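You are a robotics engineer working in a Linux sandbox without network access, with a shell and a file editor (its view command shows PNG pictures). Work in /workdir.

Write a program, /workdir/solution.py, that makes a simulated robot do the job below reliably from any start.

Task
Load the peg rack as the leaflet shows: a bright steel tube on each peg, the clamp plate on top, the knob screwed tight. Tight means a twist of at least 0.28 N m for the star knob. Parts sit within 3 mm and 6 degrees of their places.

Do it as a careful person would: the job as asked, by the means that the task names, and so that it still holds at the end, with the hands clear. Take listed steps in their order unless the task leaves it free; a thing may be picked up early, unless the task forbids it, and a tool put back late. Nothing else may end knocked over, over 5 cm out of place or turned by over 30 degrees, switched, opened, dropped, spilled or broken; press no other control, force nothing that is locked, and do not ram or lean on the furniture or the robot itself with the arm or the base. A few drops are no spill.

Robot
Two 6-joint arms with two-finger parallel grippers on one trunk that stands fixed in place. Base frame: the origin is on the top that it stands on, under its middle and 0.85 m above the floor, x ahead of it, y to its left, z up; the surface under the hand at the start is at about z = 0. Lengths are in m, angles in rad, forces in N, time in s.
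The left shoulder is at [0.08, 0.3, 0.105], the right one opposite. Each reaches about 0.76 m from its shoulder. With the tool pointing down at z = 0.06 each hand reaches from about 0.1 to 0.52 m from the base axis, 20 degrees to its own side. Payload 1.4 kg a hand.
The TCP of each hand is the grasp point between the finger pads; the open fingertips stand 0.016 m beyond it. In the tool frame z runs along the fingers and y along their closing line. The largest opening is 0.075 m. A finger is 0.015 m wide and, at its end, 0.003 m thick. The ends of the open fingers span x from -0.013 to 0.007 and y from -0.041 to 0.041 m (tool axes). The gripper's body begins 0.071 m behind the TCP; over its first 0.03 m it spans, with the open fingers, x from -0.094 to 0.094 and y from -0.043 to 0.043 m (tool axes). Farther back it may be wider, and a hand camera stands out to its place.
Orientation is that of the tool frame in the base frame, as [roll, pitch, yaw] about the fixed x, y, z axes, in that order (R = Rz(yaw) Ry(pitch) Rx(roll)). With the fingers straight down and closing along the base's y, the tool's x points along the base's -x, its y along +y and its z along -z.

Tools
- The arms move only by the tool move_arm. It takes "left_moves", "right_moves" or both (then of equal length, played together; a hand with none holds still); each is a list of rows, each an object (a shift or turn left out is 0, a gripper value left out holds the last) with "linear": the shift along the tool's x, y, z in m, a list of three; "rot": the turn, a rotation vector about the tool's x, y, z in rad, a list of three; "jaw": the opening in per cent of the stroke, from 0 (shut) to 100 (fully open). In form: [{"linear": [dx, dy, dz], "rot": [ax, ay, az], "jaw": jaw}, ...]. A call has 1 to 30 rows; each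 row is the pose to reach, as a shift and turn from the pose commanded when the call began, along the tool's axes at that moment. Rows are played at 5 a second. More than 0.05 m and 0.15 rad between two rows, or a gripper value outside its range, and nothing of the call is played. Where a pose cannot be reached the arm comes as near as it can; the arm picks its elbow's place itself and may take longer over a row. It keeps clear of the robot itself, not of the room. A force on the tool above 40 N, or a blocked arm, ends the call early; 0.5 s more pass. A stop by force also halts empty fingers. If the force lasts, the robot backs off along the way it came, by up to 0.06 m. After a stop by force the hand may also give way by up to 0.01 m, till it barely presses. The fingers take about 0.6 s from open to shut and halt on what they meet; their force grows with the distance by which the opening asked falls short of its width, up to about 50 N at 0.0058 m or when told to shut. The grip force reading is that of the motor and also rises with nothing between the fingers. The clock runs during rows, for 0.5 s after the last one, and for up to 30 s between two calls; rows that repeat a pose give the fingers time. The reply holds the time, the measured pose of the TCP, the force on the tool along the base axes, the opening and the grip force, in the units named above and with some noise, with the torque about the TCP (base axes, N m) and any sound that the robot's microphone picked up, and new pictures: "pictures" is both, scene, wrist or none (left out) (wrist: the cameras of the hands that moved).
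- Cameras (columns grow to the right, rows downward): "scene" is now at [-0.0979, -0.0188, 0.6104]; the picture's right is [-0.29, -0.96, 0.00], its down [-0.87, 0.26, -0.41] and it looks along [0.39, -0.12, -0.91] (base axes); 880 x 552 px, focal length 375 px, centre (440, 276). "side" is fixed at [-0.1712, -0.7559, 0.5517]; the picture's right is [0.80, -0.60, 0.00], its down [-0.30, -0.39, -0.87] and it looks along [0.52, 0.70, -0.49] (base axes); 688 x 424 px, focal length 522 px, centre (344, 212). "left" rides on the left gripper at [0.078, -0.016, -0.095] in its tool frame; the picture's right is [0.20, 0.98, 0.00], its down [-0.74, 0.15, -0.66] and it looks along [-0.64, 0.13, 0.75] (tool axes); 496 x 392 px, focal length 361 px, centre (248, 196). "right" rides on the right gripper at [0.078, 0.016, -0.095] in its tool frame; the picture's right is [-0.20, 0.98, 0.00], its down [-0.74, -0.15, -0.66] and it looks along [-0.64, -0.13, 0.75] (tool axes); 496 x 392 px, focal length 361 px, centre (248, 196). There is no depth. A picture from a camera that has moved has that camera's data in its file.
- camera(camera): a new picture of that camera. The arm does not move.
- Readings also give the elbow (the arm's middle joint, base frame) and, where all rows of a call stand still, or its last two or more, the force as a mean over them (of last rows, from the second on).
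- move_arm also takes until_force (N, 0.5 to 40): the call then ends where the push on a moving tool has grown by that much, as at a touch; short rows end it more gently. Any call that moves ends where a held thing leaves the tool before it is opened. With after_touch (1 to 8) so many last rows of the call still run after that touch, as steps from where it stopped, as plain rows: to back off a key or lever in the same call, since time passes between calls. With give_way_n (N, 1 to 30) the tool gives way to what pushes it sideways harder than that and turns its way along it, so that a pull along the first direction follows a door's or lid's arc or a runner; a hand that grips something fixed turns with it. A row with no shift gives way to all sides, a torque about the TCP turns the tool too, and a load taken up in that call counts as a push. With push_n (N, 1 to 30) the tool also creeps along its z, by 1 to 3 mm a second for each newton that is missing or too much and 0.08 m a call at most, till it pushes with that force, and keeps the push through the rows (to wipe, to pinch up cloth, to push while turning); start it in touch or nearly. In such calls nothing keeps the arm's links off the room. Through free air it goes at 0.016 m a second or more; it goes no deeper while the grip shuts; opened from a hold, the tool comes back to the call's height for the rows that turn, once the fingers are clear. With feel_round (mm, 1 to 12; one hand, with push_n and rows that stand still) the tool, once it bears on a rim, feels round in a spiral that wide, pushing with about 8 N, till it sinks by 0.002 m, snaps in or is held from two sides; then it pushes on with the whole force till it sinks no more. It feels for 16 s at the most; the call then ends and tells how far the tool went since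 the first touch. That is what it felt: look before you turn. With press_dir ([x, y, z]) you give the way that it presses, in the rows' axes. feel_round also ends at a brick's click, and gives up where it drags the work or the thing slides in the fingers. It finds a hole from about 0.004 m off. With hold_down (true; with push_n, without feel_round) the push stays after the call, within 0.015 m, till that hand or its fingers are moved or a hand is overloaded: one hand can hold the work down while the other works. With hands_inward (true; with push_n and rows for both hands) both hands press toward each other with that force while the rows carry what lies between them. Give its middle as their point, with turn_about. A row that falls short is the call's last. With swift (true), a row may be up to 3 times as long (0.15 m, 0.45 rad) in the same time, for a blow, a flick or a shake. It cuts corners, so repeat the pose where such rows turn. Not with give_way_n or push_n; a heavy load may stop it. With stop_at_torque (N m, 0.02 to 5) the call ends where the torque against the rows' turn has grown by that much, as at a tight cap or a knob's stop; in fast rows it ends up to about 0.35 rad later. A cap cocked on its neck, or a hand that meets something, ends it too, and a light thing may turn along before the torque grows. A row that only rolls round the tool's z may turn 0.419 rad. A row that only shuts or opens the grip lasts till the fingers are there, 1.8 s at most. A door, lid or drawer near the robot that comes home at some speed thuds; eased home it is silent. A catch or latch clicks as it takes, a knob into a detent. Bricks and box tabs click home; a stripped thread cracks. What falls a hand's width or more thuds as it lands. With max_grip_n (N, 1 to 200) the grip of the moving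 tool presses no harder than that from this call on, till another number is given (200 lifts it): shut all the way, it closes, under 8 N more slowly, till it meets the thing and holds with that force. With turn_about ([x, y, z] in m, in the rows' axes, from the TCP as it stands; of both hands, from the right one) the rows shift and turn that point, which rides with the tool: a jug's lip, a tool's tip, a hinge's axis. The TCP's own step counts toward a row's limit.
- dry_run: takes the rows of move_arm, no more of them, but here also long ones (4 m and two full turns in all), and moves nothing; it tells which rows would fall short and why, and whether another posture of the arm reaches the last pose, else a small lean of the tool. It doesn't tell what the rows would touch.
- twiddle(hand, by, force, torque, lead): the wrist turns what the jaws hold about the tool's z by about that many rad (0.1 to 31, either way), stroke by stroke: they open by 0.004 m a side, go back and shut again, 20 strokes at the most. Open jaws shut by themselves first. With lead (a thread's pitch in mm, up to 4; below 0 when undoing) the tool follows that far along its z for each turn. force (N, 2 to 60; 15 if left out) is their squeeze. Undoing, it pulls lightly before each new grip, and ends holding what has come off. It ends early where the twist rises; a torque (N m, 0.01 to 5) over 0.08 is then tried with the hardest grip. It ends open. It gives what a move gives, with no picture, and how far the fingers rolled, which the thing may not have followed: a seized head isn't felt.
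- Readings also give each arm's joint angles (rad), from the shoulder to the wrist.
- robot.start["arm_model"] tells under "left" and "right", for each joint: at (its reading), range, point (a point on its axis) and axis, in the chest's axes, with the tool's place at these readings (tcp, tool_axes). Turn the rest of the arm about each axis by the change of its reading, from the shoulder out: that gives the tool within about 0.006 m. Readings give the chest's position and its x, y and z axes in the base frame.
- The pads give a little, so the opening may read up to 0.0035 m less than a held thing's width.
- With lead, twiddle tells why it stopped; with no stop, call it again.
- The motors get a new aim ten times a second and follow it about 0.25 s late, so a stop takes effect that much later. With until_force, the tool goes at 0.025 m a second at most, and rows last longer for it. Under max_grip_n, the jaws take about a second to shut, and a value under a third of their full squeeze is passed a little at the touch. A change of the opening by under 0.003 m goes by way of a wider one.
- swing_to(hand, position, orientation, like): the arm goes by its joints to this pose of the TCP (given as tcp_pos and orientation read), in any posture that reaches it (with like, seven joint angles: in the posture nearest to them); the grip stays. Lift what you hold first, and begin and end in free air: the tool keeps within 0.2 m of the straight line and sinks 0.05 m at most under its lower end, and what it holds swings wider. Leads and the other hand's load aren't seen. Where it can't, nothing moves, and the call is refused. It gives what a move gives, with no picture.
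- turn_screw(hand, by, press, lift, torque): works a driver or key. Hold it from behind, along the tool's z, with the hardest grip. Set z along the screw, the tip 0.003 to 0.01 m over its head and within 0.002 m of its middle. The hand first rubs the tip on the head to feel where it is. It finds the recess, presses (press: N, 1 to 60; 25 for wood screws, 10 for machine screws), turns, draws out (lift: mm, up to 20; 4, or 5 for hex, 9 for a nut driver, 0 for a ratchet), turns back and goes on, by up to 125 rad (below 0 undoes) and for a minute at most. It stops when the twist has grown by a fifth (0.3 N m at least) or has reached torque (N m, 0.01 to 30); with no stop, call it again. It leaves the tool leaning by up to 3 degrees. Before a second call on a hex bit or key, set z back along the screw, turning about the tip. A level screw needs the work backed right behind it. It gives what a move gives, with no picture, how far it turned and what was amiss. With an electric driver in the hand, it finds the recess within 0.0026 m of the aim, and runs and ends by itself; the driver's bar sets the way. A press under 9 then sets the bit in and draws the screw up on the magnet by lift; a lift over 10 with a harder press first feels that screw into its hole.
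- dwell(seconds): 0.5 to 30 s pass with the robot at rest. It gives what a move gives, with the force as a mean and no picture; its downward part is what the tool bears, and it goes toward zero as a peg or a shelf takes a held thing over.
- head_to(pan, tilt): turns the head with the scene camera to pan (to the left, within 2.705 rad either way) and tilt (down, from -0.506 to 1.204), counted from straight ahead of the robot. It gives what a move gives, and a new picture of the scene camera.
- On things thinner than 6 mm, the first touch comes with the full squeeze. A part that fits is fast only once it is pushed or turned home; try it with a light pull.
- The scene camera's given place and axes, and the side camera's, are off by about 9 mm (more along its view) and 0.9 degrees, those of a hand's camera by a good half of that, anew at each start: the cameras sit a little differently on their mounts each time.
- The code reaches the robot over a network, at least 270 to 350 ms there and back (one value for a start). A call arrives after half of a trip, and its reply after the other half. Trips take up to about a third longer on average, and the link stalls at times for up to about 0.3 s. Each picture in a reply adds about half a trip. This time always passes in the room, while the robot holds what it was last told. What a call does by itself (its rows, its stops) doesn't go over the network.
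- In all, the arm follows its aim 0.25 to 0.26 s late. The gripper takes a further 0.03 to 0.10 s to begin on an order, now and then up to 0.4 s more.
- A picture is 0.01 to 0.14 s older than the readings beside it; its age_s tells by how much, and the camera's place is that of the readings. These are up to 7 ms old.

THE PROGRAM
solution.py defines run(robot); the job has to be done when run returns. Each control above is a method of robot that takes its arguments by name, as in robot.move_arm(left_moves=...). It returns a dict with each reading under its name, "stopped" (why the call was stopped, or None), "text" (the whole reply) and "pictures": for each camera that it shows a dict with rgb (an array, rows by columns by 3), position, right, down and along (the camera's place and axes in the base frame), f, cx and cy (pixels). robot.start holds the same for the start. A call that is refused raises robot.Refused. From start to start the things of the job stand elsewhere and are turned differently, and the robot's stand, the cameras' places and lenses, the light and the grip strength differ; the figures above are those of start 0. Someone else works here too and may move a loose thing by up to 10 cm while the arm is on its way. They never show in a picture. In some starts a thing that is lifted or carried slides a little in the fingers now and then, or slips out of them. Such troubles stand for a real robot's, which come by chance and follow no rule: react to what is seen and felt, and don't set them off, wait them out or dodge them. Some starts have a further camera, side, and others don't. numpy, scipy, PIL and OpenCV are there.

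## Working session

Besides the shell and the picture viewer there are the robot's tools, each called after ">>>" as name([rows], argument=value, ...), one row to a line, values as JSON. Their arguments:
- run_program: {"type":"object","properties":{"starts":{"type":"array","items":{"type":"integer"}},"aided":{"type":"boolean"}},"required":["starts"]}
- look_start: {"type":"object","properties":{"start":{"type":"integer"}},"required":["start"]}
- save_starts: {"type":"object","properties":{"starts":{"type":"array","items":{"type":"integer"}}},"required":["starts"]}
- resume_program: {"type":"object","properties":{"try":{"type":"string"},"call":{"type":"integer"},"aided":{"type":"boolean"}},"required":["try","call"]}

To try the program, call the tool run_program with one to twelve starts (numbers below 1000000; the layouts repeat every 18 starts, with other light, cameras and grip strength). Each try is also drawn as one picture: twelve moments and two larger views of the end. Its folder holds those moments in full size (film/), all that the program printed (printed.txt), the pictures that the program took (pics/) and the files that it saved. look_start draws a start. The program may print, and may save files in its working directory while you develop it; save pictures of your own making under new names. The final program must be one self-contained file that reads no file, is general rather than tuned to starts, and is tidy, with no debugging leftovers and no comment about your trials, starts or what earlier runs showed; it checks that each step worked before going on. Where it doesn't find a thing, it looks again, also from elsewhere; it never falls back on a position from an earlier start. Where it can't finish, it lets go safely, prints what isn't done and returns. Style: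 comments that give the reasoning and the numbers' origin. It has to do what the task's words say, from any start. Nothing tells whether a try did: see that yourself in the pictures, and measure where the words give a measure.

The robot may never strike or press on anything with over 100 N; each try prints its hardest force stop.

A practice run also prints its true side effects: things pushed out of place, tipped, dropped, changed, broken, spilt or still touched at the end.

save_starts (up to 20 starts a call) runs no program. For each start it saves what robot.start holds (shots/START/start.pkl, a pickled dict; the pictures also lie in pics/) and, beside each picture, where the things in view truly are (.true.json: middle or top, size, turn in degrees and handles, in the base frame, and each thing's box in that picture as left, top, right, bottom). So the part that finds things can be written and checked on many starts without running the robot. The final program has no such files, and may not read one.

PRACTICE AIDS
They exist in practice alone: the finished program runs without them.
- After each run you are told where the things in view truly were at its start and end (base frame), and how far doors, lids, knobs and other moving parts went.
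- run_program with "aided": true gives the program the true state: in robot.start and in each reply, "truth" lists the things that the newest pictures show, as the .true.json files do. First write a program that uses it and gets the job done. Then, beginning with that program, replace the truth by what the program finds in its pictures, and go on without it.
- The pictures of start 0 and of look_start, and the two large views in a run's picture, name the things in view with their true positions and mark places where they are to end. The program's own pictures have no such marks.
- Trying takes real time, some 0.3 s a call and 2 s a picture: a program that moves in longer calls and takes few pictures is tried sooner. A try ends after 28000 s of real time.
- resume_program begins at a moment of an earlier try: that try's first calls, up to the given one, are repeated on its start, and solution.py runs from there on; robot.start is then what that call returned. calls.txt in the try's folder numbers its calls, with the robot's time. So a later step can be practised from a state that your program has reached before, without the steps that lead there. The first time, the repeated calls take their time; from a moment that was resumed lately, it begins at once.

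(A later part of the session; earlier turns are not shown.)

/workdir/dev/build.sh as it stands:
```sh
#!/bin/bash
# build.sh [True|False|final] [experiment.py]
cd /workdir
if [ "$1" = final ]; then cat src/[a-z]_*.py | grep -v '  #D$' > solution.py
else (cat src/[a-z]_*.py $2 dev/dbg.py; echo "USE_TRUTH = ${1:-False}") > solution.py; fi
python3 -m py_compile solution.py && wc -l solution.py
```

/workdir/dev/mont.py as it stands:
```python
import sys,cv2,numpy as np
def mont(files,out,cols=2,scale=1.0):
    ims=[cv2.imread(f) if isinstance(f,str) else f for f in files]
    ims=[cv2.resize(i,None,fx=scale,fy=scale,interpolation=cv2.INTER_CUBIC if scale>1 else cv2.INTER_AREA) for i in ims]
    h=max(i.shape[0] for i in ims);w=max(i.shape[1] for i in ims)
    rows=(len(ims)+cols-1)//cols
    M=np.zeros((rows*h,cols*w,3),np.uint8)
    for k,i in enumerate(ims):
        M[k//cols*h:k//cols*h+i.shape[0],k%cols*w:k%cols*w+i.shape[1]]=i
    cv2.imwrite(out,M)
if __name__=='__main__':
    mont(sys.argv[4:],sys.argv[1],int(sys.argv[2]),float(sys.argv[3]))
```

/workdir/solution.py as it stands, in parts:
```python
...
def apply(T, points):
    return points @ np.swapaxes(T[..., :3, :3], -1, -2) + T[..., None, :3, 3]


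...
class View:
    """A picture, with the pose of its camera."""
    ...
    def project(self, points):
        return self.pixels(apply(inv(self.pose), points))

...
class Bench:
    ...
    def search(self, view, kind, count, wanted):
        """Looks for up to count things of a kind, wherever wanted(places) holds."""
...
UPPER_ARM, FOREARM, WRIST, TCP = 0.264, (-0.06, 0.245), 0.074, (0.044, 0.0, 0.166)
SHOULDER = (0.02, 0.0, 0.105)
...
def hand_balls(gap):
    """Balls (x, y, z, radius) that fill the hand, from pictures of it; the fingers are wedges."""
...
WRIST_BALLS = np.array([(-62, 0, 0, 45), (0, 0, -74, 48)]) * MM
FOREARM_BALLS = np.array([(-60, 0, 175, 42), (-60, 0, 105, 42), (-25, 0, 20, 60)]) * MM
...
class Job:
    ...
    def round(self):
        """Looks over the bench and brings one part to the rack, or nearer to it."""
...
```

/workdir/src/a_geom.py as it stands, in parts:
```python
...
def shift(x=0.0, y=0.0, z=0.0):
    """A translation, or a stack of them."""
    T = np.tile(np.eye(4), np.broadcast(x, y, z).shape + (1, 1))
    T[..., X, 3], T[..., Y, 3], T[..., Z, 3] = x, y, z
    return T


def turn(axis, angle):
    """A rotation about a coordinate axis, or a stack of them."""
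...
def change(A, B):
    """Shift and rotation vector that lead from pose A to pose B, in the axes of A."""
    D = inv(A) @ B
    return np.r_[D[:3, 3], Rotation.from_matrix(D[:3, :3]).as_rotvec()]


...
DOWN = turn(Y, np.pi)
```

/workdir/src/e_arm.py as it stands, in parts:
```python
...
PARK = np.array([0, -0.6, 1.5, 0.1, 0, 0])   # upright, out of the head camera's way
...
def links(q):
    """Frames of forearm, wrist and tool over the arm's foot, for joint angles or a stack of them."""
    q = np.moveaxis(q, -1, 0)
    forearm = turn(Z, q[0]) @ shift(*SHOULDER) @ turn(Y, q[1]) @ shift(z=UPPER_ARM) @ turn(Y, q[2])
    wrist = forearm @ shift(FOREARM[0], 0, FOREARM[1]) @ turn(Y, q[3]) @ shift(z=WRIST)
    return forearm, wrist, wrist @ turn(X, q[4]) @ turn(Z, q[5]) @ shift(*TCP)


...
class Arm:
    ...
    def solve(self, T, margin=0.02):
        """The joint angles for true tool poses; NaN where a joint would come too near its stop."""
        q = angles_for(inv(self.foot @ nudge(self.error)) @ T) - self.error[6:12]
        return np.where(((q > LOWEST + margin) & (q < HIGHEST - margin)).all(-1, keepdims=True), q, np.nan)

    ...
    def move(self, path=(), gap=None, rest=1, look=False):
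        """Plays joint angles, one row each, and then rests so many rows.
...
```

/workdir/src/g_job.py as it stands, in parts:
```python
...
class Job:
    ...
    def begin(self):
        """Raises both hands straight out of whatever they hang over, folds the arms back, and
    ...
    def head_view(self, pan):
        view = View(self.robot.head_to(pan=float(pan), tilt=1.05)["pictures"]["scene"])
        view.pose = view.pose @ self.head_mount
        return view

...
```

```bash
cd /workdir && dev/L 020_start3 5 190 | head -50; dev/L 020_start1 6 190 | head -14
```

```text
 97 362 PLAN tube left [0.199 0.327 0.016] -> True [ 0.281 -0.08 0.052] (5.72, 3.82, 1.74, -55) [ 1.17 0.08 2.26 1.3 0.35 -0.63] [-1.29 0.25 1.78 0.55 -0.81 -0.95]
101 396 again True [(0.33, array([-2.2, -2.3, 1.3]), array([-0.24, 0.97, 0. ]))]
101 396 SETBACK the tube is not where it was seen
108 426 PLAN tube left [0.199 0.327 0.016] -> True [ 0.281 -0.08 0.052] (7.72, 5.82, 1.74, -55) [ 1.17 0.08 2.26 1.3 0.35 -0.63] [-1.29 0.25 1.78 0.55 -0.81 -0.95]
112 460 again True [(0.32, array([ 1.9, -0.5, -1.6]), array([-0.02, 1. , 0.05]))]
112 460 SETBACK the tube is not where it was seen
119 490 PLAN tube left [0.199 0.327 0.016] -> True [ 0.281 -0.08 0.052] (9.72, 7.82, 1.74, -55) [ 1.17 0.08 2.26 1.3 0.35 -0.63] [-1.29 0.25 1.78 0.55 -0.81 -0.95]
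123 524 again True [(0.33, array([-1.8, -2.9, 1. ]), array([-0.24, 0.97, -0.04]))]
123 524 SETBACK the tube is not where it was seen
130 554 PLAN tube left [0.143 0.185 0.016] -> False [0.241 0.15 0.042] (8.93, 7.92, 0.27, 55) [-1.79 -0.38 2.41 1.39 -0.55 -1.86] [-1.44 0.14 2.24 1.24 -0.84 0.87]
132 572 REPLY move_arm None ["left hand out of reach, approached as far as the arm can: row 7 (row 7: the arm would meet the robot's body; short by 0.006 m and 0.017 rad)"]
132 572 again True [(0.8, array([-1.1, -0. , -0.2]), array([ 1. , -0.03, -0. ]))]
132 572 replan (19.07, 17.09, 0.27, 55) [ 3. 19. 19. 96. -23. -99.]
133 574 REPLY move_arm None ["left hand out of reach, approached as far as the arm can: row 5 (row 5: the arm would meet the robot's body; short by 0.006 m and 0.07 rad)"]
133 574 SETBACK the left hand is held up
137 587 SETBACK the left arm was stopped: it does not follow its rows
141 596 PLAN tube left [0.199 0.327 0.016] -> True [ 0.281 -0.08 0.052] (11.73, 9.82, 1.74, -55) [ 1.17 0.08 2.26 1.3 0.35 -0.63] [-1.29 0.25 1.78 0.55 -0.81 -0.95]
145 630 again True [(0.32, array([ 8. , -0.6, 1.5]), array([-0.23, 0.97, -0.06]))]
145 630 SETBACK the tube is not where it was seen
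152 659 PLAN tube left [0.143 0.185 0.016] -> False [0.241 0.15 0.042] (10.93, 9.93, 0.27, 55) [-1.79 -0.38 2.41 1.39 -0.55 -1.86] [-1.44 0.14 2.24 1.24 -0.84 0.87]
154 679 REPLY move_arm None ["left hand out of reach, approached as far as the arm can: row 7 (row 7: the arm would meet the robot's body; short by 0.006 m and 0.017 rad)"]
154 679 again True [(0.79, array([-1.4, 0.3, -0.5]), array([ 1. , -0.03, -0. ]))]
154 679 replan (28.69, 21.77, 0.92, -55) [ 3. 19. 20. -40. -152. 3037.]
158 704 REPLY move_arm None ["left hand out of reach, approached as far as the arm can: row 9 (row 9: the arm would meet the robot's body; short by 0.003 m and 0.052 rad)"]
159 705 SETBACK the left arm was stopped: it does not follow its rows
162 710 REPLY move_arm None ["left hand out of reach, approached as far as the arm can: row 2 (row 2: the arm would meet the robot's body; short by 0.004 m and 0.035 rad)"]
163 711 SETBACK the left arm was stopped: it does not follow its rows
168 732 cpu 117
148 573 PLAN tube right [0.139 0.096 0.016] -> False [0.266 0.012 0.042] (3.21, 1.72, 0.66, 55) [ 1.16 0.1 2. 0.55 -0.51 -0.72] [ 1.43 0.21 2.1 0.59 0.87 -1.78]
150 588 again True [(0.64, array([-0.5, -6.4, -4.6]), array([ 0.97, 0.24, -0.03]))]
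150 588 SETBACK the tube cannot be gripped as it lies
155 603 PLAN tube right [0.139 0.096 0.016] -> False [0.306 0.052 0.042] (12.0, 10.12, 0.65, 55) [ 1.16 0.1 2. 0.55 -0.51 -0.72] [ 1.35 0.5 1.7 0.83 0.88 -1.63]
158 628 again True [(0.68, array([ 0.2, -8. , -4. ]), array([ 0.97, 0.24, -0.03]))]
158 628 SETBACK the tube cannot be gripped as it lies
164 651 PLAN tube right [0.139 0.096 0.016] -> False [0.306 0.052 0.042] (14.02, 12.12, 0.65, 55) [ 1.16 0.1 2. 0.55 -0.51 -0.72] [ 1.35 0.5 1.7 0.83 0.88 -1.63]
167 676 again True [(0.6, array([-1.6, -6. , -5.2]), array([ 0.97, 0.24, -0.06]))]
167 676 SETBACK the tube cannot be gripped as it lies
173 698 PLAN tube right [0.139 0.096 0.016] -> False [0.306 0.052 0.042] (12.15, 10.25, 0.65, 55) [ 1.16 0.1 2. 0.55 -0.51 -0.72] [ 1.35 0.5 1.7 0.83 0.88 -1.63]
176 721 again True [(0.63, array([-0.9, -6. , -3.9]), array([ 0.95, 0.31, -0.04]))]
176 721 SETBACK the tube cannot be gripped as it lies
182 743 PLAN tube right [0.139 0.096 0.016] -> False [0.306 0.052 0.042] (18.04, 16.12, 0.65, 55) [ 1.16 0.1 2. 0.55 -0.51 -0.72] [ 1.35 0.5 1.7 0.83 0.88 -1.63]
185 768 again True [(0.62, array([-1.6, -4.4, -4.8]), array([ 0.95, 0.3 , -0.05]))]
```

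```bash
cd /workdir && head -5 runs/020_start2/log.txt | cut -c1-300; rm -f v/m.png; python3 dev/mont.py v/m.png 3 0.52 runs/020_start6/d216_sight.jpg runs/020_start6/d242_sight.jpg runs/020_start12/d351_sight.jpg runs/020_start3/d101_again.jpg runs/020_start1/d150_again.jpg $(ls runs/020_start0/*again.jpg | tail -1); dev/L 020_start0 6 170 | head -12
```

```text
  0     0 mount left [ 1.8 -3.2  6.7 -3.4  3.3  7.4] [94.] [130]
  0     0 mount right [-0.9 -3.  -9.2  0.9 -0.7 -3.4] [90.] [136]
  6    19 survey [('tu', array([0.349, 0.022, 0.016]), 0.0), ('tu', array([0.319, 0.164, 0.03 ]), 1.0), ('tu', array([0.255, 0.025, 0.042]), 1.0), ('tu', array([0.245, 0.241, 0.03 ]), 1.0), ('tu', array([ 0.167, -0.012,  0.042]), 1.0), ('tu', array([0.12 , 0.058, 0.03 ]), 1.0), ('cl', array([ 0.25 ,
  6    19 SETBACK the right hand cannot get a view of the rack
  9    27 survey [('tu', array([0.349, 0.022, 0.016]), 0.0), ('tu', array([0.319, 0.164, 0.03 ]), 1.0), ('tu', array([0.255, 0.025, 0.042]), 1.0), ('tu', array([0.245, 0.241, 0.03 ]), 1.0), ('tu', array([ 0.167, -0.012,  0.042]), 1.0), ('tu', array([0.12 , 0.058, 0.03 ]), 1.0), ('cl', array([ 0.25 ,
123 436 PLAN tube left [0.397 0.3 0.016] -> False [0.269 0.115 0.042] (2.25, 0.76, 0.65, 55) [-0.08 -0.21 2.32 0.43 -0.13 -0.18] [-0.1 -0.07 2.42 0.67 0.94 -1.7
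124 448 again True [(0.35, array([-12.4, 0.7, -4.4]), array([ 0.97, 0.25, -0.04]))]
124 448 SETBACK the tube is not where it was seen
128 460 PLAN tube left [0.397 0.3 0.016] -> False [0.269 0.115 0.042] (4.01, 2.52, 0.65, 55) [ 0.07 -0.23 2.35 0.39 0.09 -0.15] [-0.1 -0.07 2.42 0.67 0.94 -1.7
129 471 again True [(0.45, array([-8.8, 0.1, -5.3]), array([ 0.97, 0.24, -0.02]))]
129 471 SETBACK the tube cannot be gripped as it lies
133 484 PLAN tube left [0.397 0.3 0.016] -> False [0.269 0.115 0.042] (4.71, 3.21, 0.65, 55) [-0.22 -0.16 2.28 0.47 -0.34 -0.2 ] [-0.1 -0.07 2.42 0.67 0.94 -1.7
134 495 again True [(0.41, array([-17.4, -3.9, -3.2]), array([0.99, 0.17, 0.01]))]
134 495 replan (6.18, 3.82, 0.65, 55) [ 16. 3. 9. 134. -11. -113.]
135 499 again True [(0.72, array([ 9.5, 1.1, -2.9]), array([ 0.99, 0.13, -0.02]))]
135 499 SETBACK the tube cannot be gripped as it lies
139 511 PLAN tube left [0.397 0.3 0.016] -> False [0.269 0.115 0.042] (6.58, 5.09, 0.65, 55) [-0.08 -0.21 2.32 0.43 -0.13 -0.18] [-0.1 -0.07 2.42 0.67 0.94 -1.7
```

View /workdir/v/m.png

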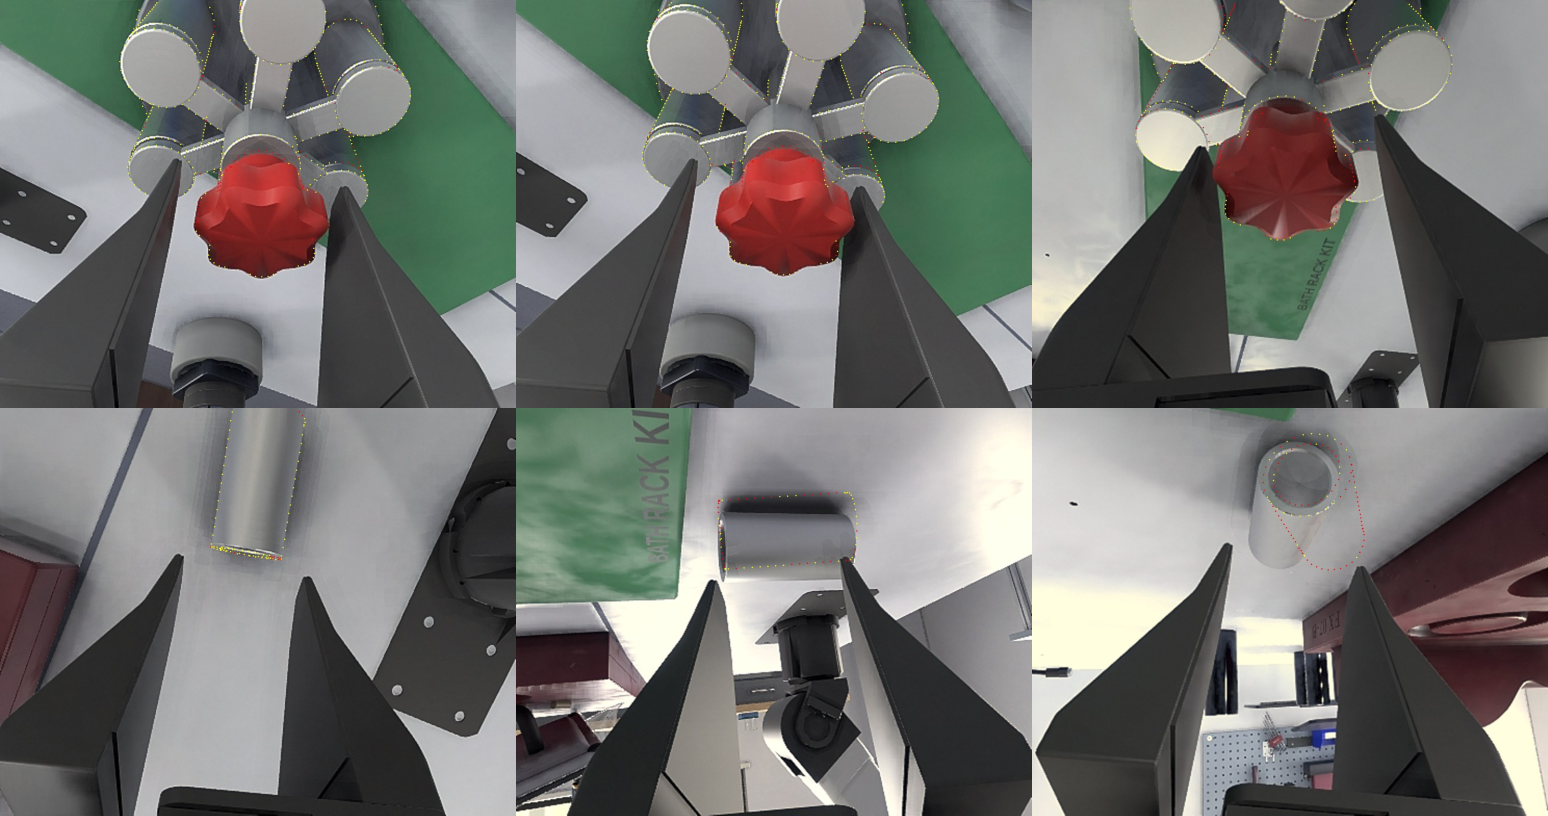

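```bash
cd /workdir && cat dev/t2.py; python3 - <<'E'
import json,glob,pickle
print(json.load(open('shots/1/pics/000_scene.true.json'))['things'][3])
s=pickle.load(open('runs/020_start1/shots.pkl','rb'))
h=[x for x in s if x['name']=='head']; print(len(h)); print([t for t in h[1]['truth'] if t['tilt']>20]); print(h[1]['pic'].keys())
E
cat > dev/crops.py <<'E'
import sys,json,pickle,cv2,numpy as np
sys.path.insert(0,'/workdir')
from solution import *
L=[];S=[]
for s in range(36):
    p=pickle.load(open(f'shots/{s}/start.pkl','rb'))['pictures']['scene']; v=View(p)
    for t in json.load(open(f'shots/{s}/pics/000_scene.true.json'))['things']:
        if t['name']=='bright tube':
            b=t['box'] if 'box' in t else None
            c=np.array([(b[0]+b[2])/2,(b[1]+b[3])/2]) if b else v.project(np.array([t['centre']]))[0]
            im=cv2.getRectSubPix(np.clip(v.image[...,::-1],0,255).astype(np.uint8),(60,60),tuple(map(float,c)))
            (L if 20<t['tilt']<160 else S).append(cv2.resize(im,None,fx=2.2,fy=2.2,interpolation=cv2.INTER_CUBIC))
print(len(L),len(S))
A=L[:36]+S[::3][:48]
A+= [A[0]*0]*(-len(A)%12)
cv2.imwrite('v/m.png',np.vstack([np.hstack(A[i:i+12]) for i in range(0,len(A),12)]))
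E
rm -f v/m.png; python3 dev/crops.py
```

```text
from t1 import *
def truth(s):
    return [x for x in json.load(open(f'/workdir/shots/{s}/pics/000_scene.true.json'))['things'] if x['name'] in('bright tube','clamp plate','star knob')]
def test(f,s):
    v=View(loadpic(f));b=Bench();t=time.time();N=b.find_kit(v)
    if N is None: print(s,'no kit');return
    v.pose=v.pose@N;off=np.r_[b.rack.place[:2]-RK[s%18],0];TT=truth(s)
    v.hide(v.silhouette(b.rack,1))
    out=f'{s}';items=[]
    wanted=lambda G:within_reach(G)&(abs(G[:,0]-b.rack.place[0])<.27)&(abs(G[:,1]-b.rack.place[1])<.55)
    for kind,name,n in((KNOB,'star knob',1),(PLATE,'clamp plate',1),(TUBE,'bright tube',8)):
        K=b.search(v,kind,n,wanted);out+=' |'
        for th in K:
            d=min([norm(th.place-off-x['centre']) for x in TT if x['name']==name]+[1])
            out+=f' {"L" if abs(th.T[2,2])<.9 else ""}{th.score:.2f}'+(f'[{d*1000:.0f}]' if d<.015 else '[X]')
            items.append((kind.shape,th.T,(0,255,255) if d<.015 else (0,0,255)))
    print(out,f'{time.time()-t:.0f}s');v.free[:]=1;cv2.imwrite(f'/workdir/v/s{s}.png',draw(v,items))
if __name__=='__main__':
  for s in map(int,sys.argv[1:]): test(f'/workdir/shots/{s}/pics/000_scene.png',s)
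{'name': 'bright tube', 'centre': [0.148, 0.094, 0.016], 'size': [0.031, 0.031, 0.06], 'yaw': -155.0, 'tilt': 90, 'foot_top_z': [0.0, 0.031], 'box': [355, 390, 376, 433]}
14
[{'name': 'bright tube', 'centre': [0.148, 0.094, 0.016], 'size': [0.031, 0.031, 0.06], 'yaw': -155.0, 'tilt': 90, 'foot_top_z': [0.0, 0.031]}]
dict_keys(['position', 'right', 'down', 'along', 'f', 'cx', 'cy', 'age_s', 'rgb'])
36 180
```

View /workdir/v/m.png

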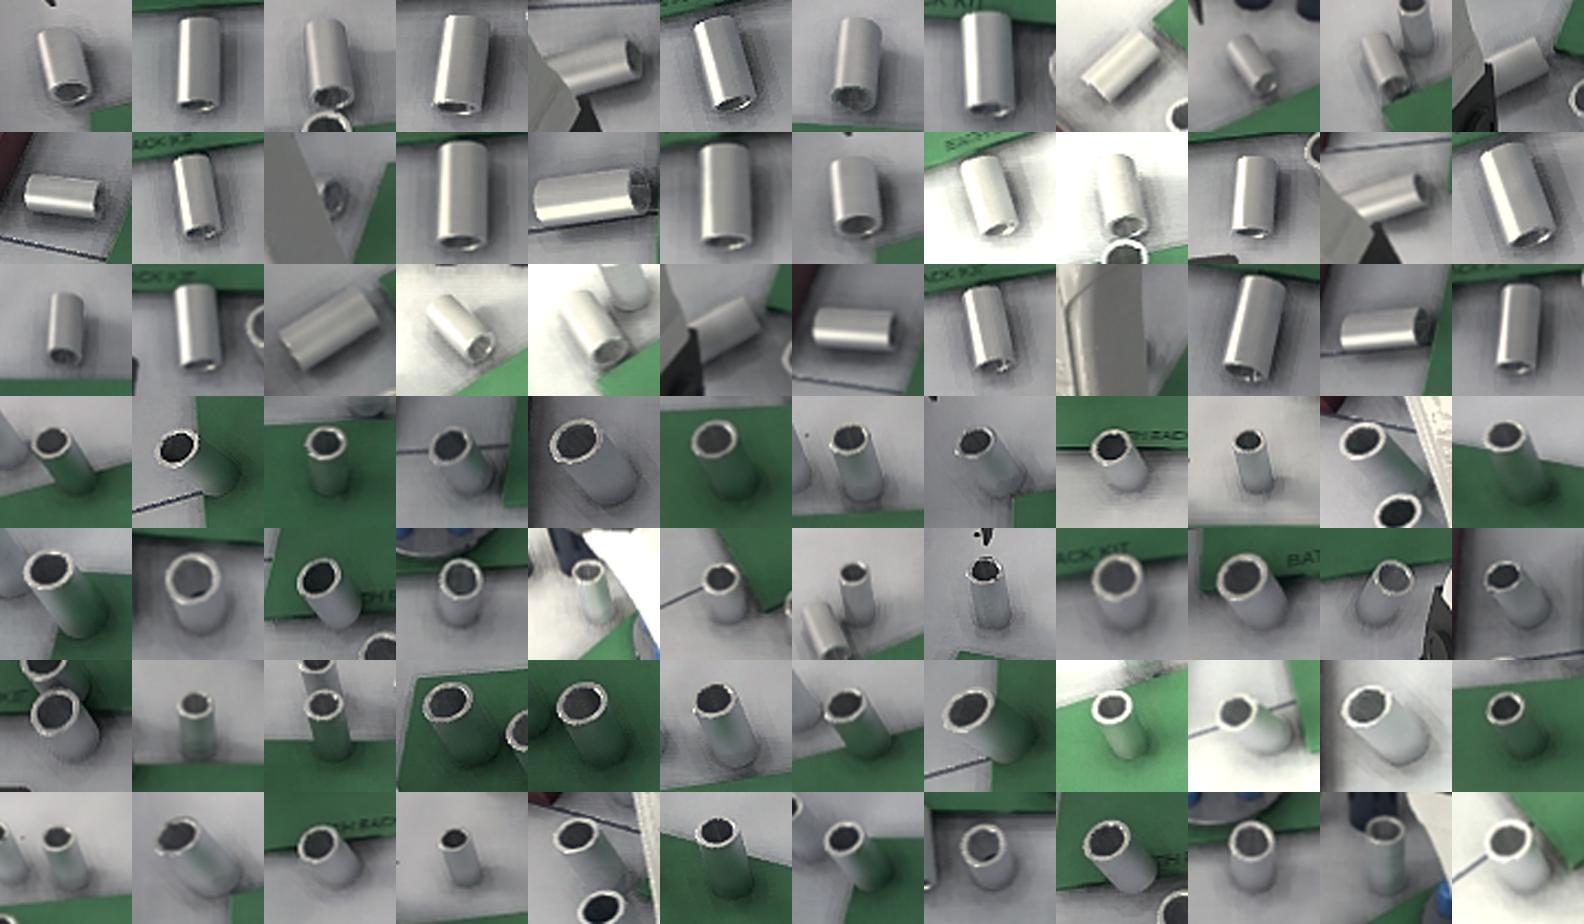

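```bash
cd /workdir && cat > dev/ex6.py <<'E'

def run(robot):
    job = Job(robot); job.begin(); arm = job.arms[0]
    rng = np.random.default_rng(0); out = []
    arm.move(np.linspace(arm.q, [0, 0, 1.5, 1.0, 0, 0], 10), 0.05)
    while len(out) < 700:
        r, a = rng.uniform(.09, .3), rng.uniform(-1.9, 1.3)
        T = shift(.06 + r * np.cos(a), .3 + r * np.sin(a), rng.uniform(.02, .12)) @ turn(Z, rng.uniform(0, 7)) @ turn(Y, rng.uniform(-1, 1)) @ DOWN
        q = arm.solve(T)
        if np.isnan(q).any(): continue
        via = q.copy(); via[1] -= .3; via[2] -= .3; via[4] *= .3
        path = np.r_[np.linspace(arm.command, via, 13)[1:], np.linspace(via, q, 19)[1:]]
        start = links(arm.command)[2]
        rows = [{"linear": s[:3].tolist(), "rot": s[3:].tolist()} for s in (change(start, P) for P in links(path)[2])]
        try: out.append((path, robot.dry_run(left_moves=rows)['text']))
        except robot.Refused as e: out.append((path, 'REFUSED ' + str(e)))
    pickle.dump(out, open('dry.pkl', 'wb'))
    for a in job.arms: a.move(np.linspace(a.q, PARK, 10))
    for pan in (-.9, -.3, .3, .9): job.head_view(pan)
E
dev/build.sh True dev/ex6.py
```

```text
1666 solution.py
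```

>>> run_program(starts=[3], aided=true)

```text
start 3: the program ran to its end; ended at 270 s after 712 calls; force stops 0; side effects: none; picture: runs/021_start3/film.png
truly, at the start (base frame, m): bright tube middle [0.136, 0.185, 0.016], turned -92.0 degrees; bright tube middle [0.191, 0.327, 0.016], turned 14.0 degrees; bright tube middle [0.284, 0.188, 0.042], turned -152.0 degrees; bright tube middle [0.401, 0.205, 0.03], turned -139.0 degrees; bright tube middle [0.153, 0.117, 0.03], turned 20.0 degrees; bright tube middle [0.389, 0.145, 0.03], turned 4.0 degrees; clamp plate middle [0.318, -0.203, 0.031], turned 177.0 degrees; star knob middle [0.186, -0.358, 0.016], turned 135.0 degrees; black cylinder middle [0.461, -0.136, 0.059], turned 58.0 degrees; black cylinder middle [0.41, -0.083, 0.059], turned 21.0 degrees; black cylinder middle [0.512, -0.081, 0.059], turned 95.0 degrees; emergency stop button middle [0.287, 0.536, 0.145], slid to 0.0 (shut 0.0, open 0.005); black cylinder middle [0.563, 0.078, 0.059], turned -90.0 degrees; black cylinder middle [0.46, -0.03, 0.059], turned -16.0 degrees; black cylinder middle [0.509, 0.024, 0.059], turned -53.0 degrees; peg rack middle [0.275, -0.03, 0.069], turned -90.0 degrees
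truly, at the end (base frame, m): bright tube middle [0.136, 0.185, 0.016], turned -92.0 degrees; bright tube middle [0.191, 0.327, 0.016], turned 14.0 degrees; bright tube middle [0.284, 0.188, 0.042], turned -152.0 degrees; bright tube middle [0.401, 0.205, 0.03], turned -139.0 degrees; bright tube middle [0.153, 0.117, 0.03], turned 20.0 degrees; bright tube middle [0.389, 0.145, 0.03], turned 4.0 degrees; clamp plate middle [0.318, -0.203, 0.031], turned 177.0 degrees; star knob middle [0.186, -0.358, 0.016], turned 135.0 degrees
truly, parts that move: emergency stop button slides from 0 (shut) to 5 (open) mm: 0 at the start, 0 to 0 on the way, 0 at the end; loose back film margin turns from -100 (shut) to 100 (open) degrees: -0 at the start, -0 to -0 on the way, -0 at the end
```

```bash
cd /workdir && python3 - <<'E'
import pickle,re,collections
D=pickle.load(open('runs/021_start3/dry.pkl','rb'))
c=collections.Counter()
for p,t in D:
    for m in set(re.findall(r'row \d+: ([^;]*);',t)): c[re.sub(r'[\d.]+','N',m)]+=1
print(c.most_common(12))
k=0
for p,t in D:
    if 'body' in t and k<2: print(t[:700]); k+=1
print(D[0][1][:300])
E
ls runs/021_start3/pics | tail -8; rm -f v/m.png; python3 dev/mont.py v/m.png 2 0.9 $(ls runs/021_start3/pics/*scene.png | tail -4)
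```

```text
[("the arm would meet the robot's body", 151), ('joint N at its end (N is at the shoulder)', 17), ('joint N, N at its end (N is at the shoulder)', 2)]
left hand would fall short: row 22, 23, 24, 25, 26, 27, 28, 29, 30 (row 22: the arm would meet the robot's body; short by 0.004 m and 0.017 rad; no clear posture reaches the last pose from here; it does with the tool turned by [-0.454, -0.105, 0.227] rad about the base axes)
left hand would fall short: row 30 (row 30: the arm would meet the robot's body; short by 0.008 m and 0.052 rad; no clear posture reaches the last pose from here; it does with the tool turned by [0.052, 0.244, 0.052] rad about the base axes)
every row is in reach
744_scene.json
744_scene.png
745_scene.json
745_scene.png
746_scene.json
746_scene.png
747_scene.json
747_scene.png
```

View /workdir/v/m.png

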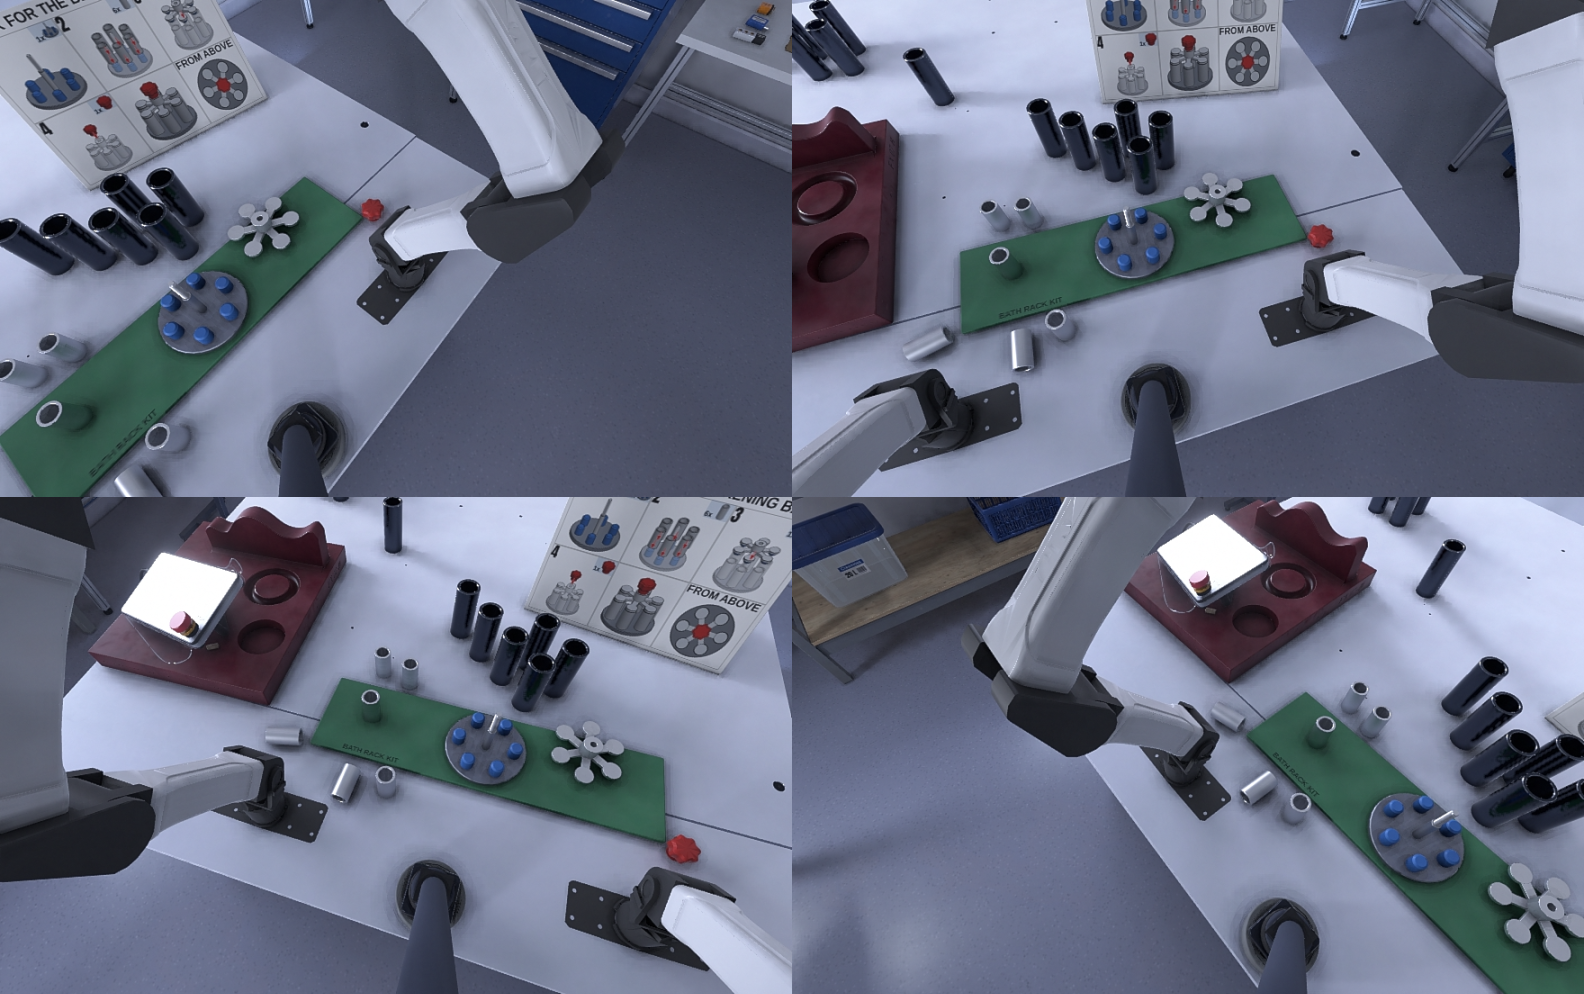

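```bash
cd /workdir && cat > dev/selfc.py <<'E'
import pickle,re,sys
sys.path.insert(0,'/workdir')
from solution import *
D=pickle.load(open('runs/021_start3/dry.pkl','rb'))
ok=[];bad=[]
for p,t in D:
    m=re.search(r"\(row (\d+): the arm would meet",t)
    if m: k=int(m.group(1))-1; bad.append(p[k]); ok+=list(p[12:max(k-1,12):3])
    elif 'every row' in t: ok+=list(p[14::5])
ok=np.array(ok);bad=np.array(bad)
foot=shift(.06,.3)
def feats(q):
    groups=FOREARM_BALLS,WRIST_BALLS,hand_balls(.05)
    M=np.concatenate([apply(foot@f,g[:,:3]) for f,g in zip(links(q),groups)],-2);R=np.concatenate(groups)[:,3]
    def seg(a,b,sel=slice(None)):
        d=b-a; t=np.clip(((M-a)*d).sum(-1,keepdims=True)/(d*d).sum(-1,keepdims=True),0,1); g=(norm(M-a-t*d,axis=-1)-R)[:,sel]; return g.min(1),g.argmin(1)
    mast=seg(np.array([0,0,0.]),np.array([0,0,.7]))
    ft=seg(np.array([.06,.3,0.]),np.array([.06,.3,.105]))
    sh=(foot@turn(Z,q[:,0])@shift(*SHOULDER)); el=sh@turn(Y,q[:,1])@shift(z=UPPER_ARM)
    up=seg(sh[:,None,:3,3],el[:,None,:3,3],slice(3,None))
    return np.c_[mast[0],ft[0],up[0]],np.c_[mast[1],ft[1],up[1]+3]
Fo,Io=feats(ok);Fb,Ib=feats(bad)
print(len(ok),len(bad))
for k,n in enumerate(('mast','foot','upper')): print(n,'ok pct',np.percentile(Fo[:,k],[0,.3,1,3]).round(3))
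o=np.argsort(-np.min(Fb-np.percentile(Fo,.3,axis=0),1))
for i in list(o[:16])+list(o[16::12]): print((Fb[i]*1000).round(),Ib[i],bad[i].round(2))
E
python3 dev/selfc.py
```

```text
2529 151
mast ok pct [-0.039 -0.018 -0.008  0.011]
foot ok pct [0.022 0.036 0.05  0.063]
upper ok pct [0.005 0.017 0.026 0.039]
[ 63. 192. 174.] [ 7 48 48] [-2.27 -0.47  2.05  1.14 -0.18  1.14]
[ 59. 176. 159.] [ 3 47 47] [-1.77 -0.6   2.12  1.17  0.08  1.51]
[ 99. 103.  87.] [29 24 57] [-0.87 -0.1   2.61  0.94  0.69 -1.05]
[ 48. 180. 140.] [ 7 61 61] [-2.07 -0.4   1.88  1.15 -0.02  0.64]
[71. 97. 79.] [61 60 59] [-0.99 -0.6   2.85  0.51  0.65 -2.03]
[ 36. 213. 189.] [39 23 23] [-1.91 -0.44  1.92  1.21 -0.1  -2.  ]
[119.  90.  74.] [61 26 57] [-0.72 -0.21  2.58  1.04  0.52 -0.95]
[120.  89.  72.] [ 2 23 20] [ 1.27 -0.69  2.32  1.39 -0.11 -1.9 ]
[96. 90. 70.] [ 3 26 26] [-1.4  -0.56  2.52  1.09 -0.18 -1.48]
[101.  88.  79.] [ 2 61 61] [ 1.23 -0.84  2.8   0.24  0.38  0.36]
[ 33. 150. 130.] [ 3 45 46] [-1.58 -0.35  2.36  0.99 -0.09  1.64]
[ 29. 233. 187.] [62  2 62] [-1.17  0.37  1.88  1.25  0.72 -1.07]
[139.  82.  83.] [ 2 61 55] [ 1.66 -0.67  2.75  0.66  0.71  1.05]
[ 25. 194. 176.] [ 5 47 47] [-1.82 -0.56  2.21  0.94  0.07  1.5 ]
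[ 24. 131.  94.] [49 61 61] [-1.53  0.02  2.09  1.11 -0.08  0.45]
[31. 87. 59.] [ 3 61 61] [-1.85 -0.37  2.37  1.16 -0.16  0.56]
[120.  77.  57.] [23 47 47] [-1.31 -0.68  2.52  1.19  0.26  1.63]
[101.  72.  54.] [ 3 25 25] [-1.6  -0.73  2.52  1.27 -0.47 -1.93]
[ 14. 205. 183.] [42  2  4] [-1.87 -0.57  2.22  0.79 -0.22 -1.44]
[193.  65.  45.] [ 2 57 57] [ 0.41 -0.8   2.66  1.   -0.32 -1.  ]
[132.  60.  42.] [ 3 45 45] [-1.75 -0.95  2.49  1.33 -0.44  1.43]
[168.  55.  43.] [ 3 45 45] [-1.19 -0.93  2.4   1.43 -0.13  2.02]
[142.  50.  35.] [45 61 61] [-1.07 -0.8   2.39  1.05  0.01  0.39]
[258.  44.  33.] [ 4 61 61] [-0.26 -1.12  2.35  1.02  0.09  0.18]
[-13. 134. 116.] [ 3 61 61] [-1.76 -0.2   2.3   1.   -0.09  0.86]
[-19. 192. 138.] [ 3 62 62] [-1.7  -0.12  1.74  1.13  0.02 -0.28]
[-22. 240. 124.] [ 4  2 62] [-1.69  0.23  1.27  1.46  0.02 -0.15]
[91. 60.  2.] [ 3 61 61] [-1.4  -0.46  2.4   1.3  -0.06  0.16]
```

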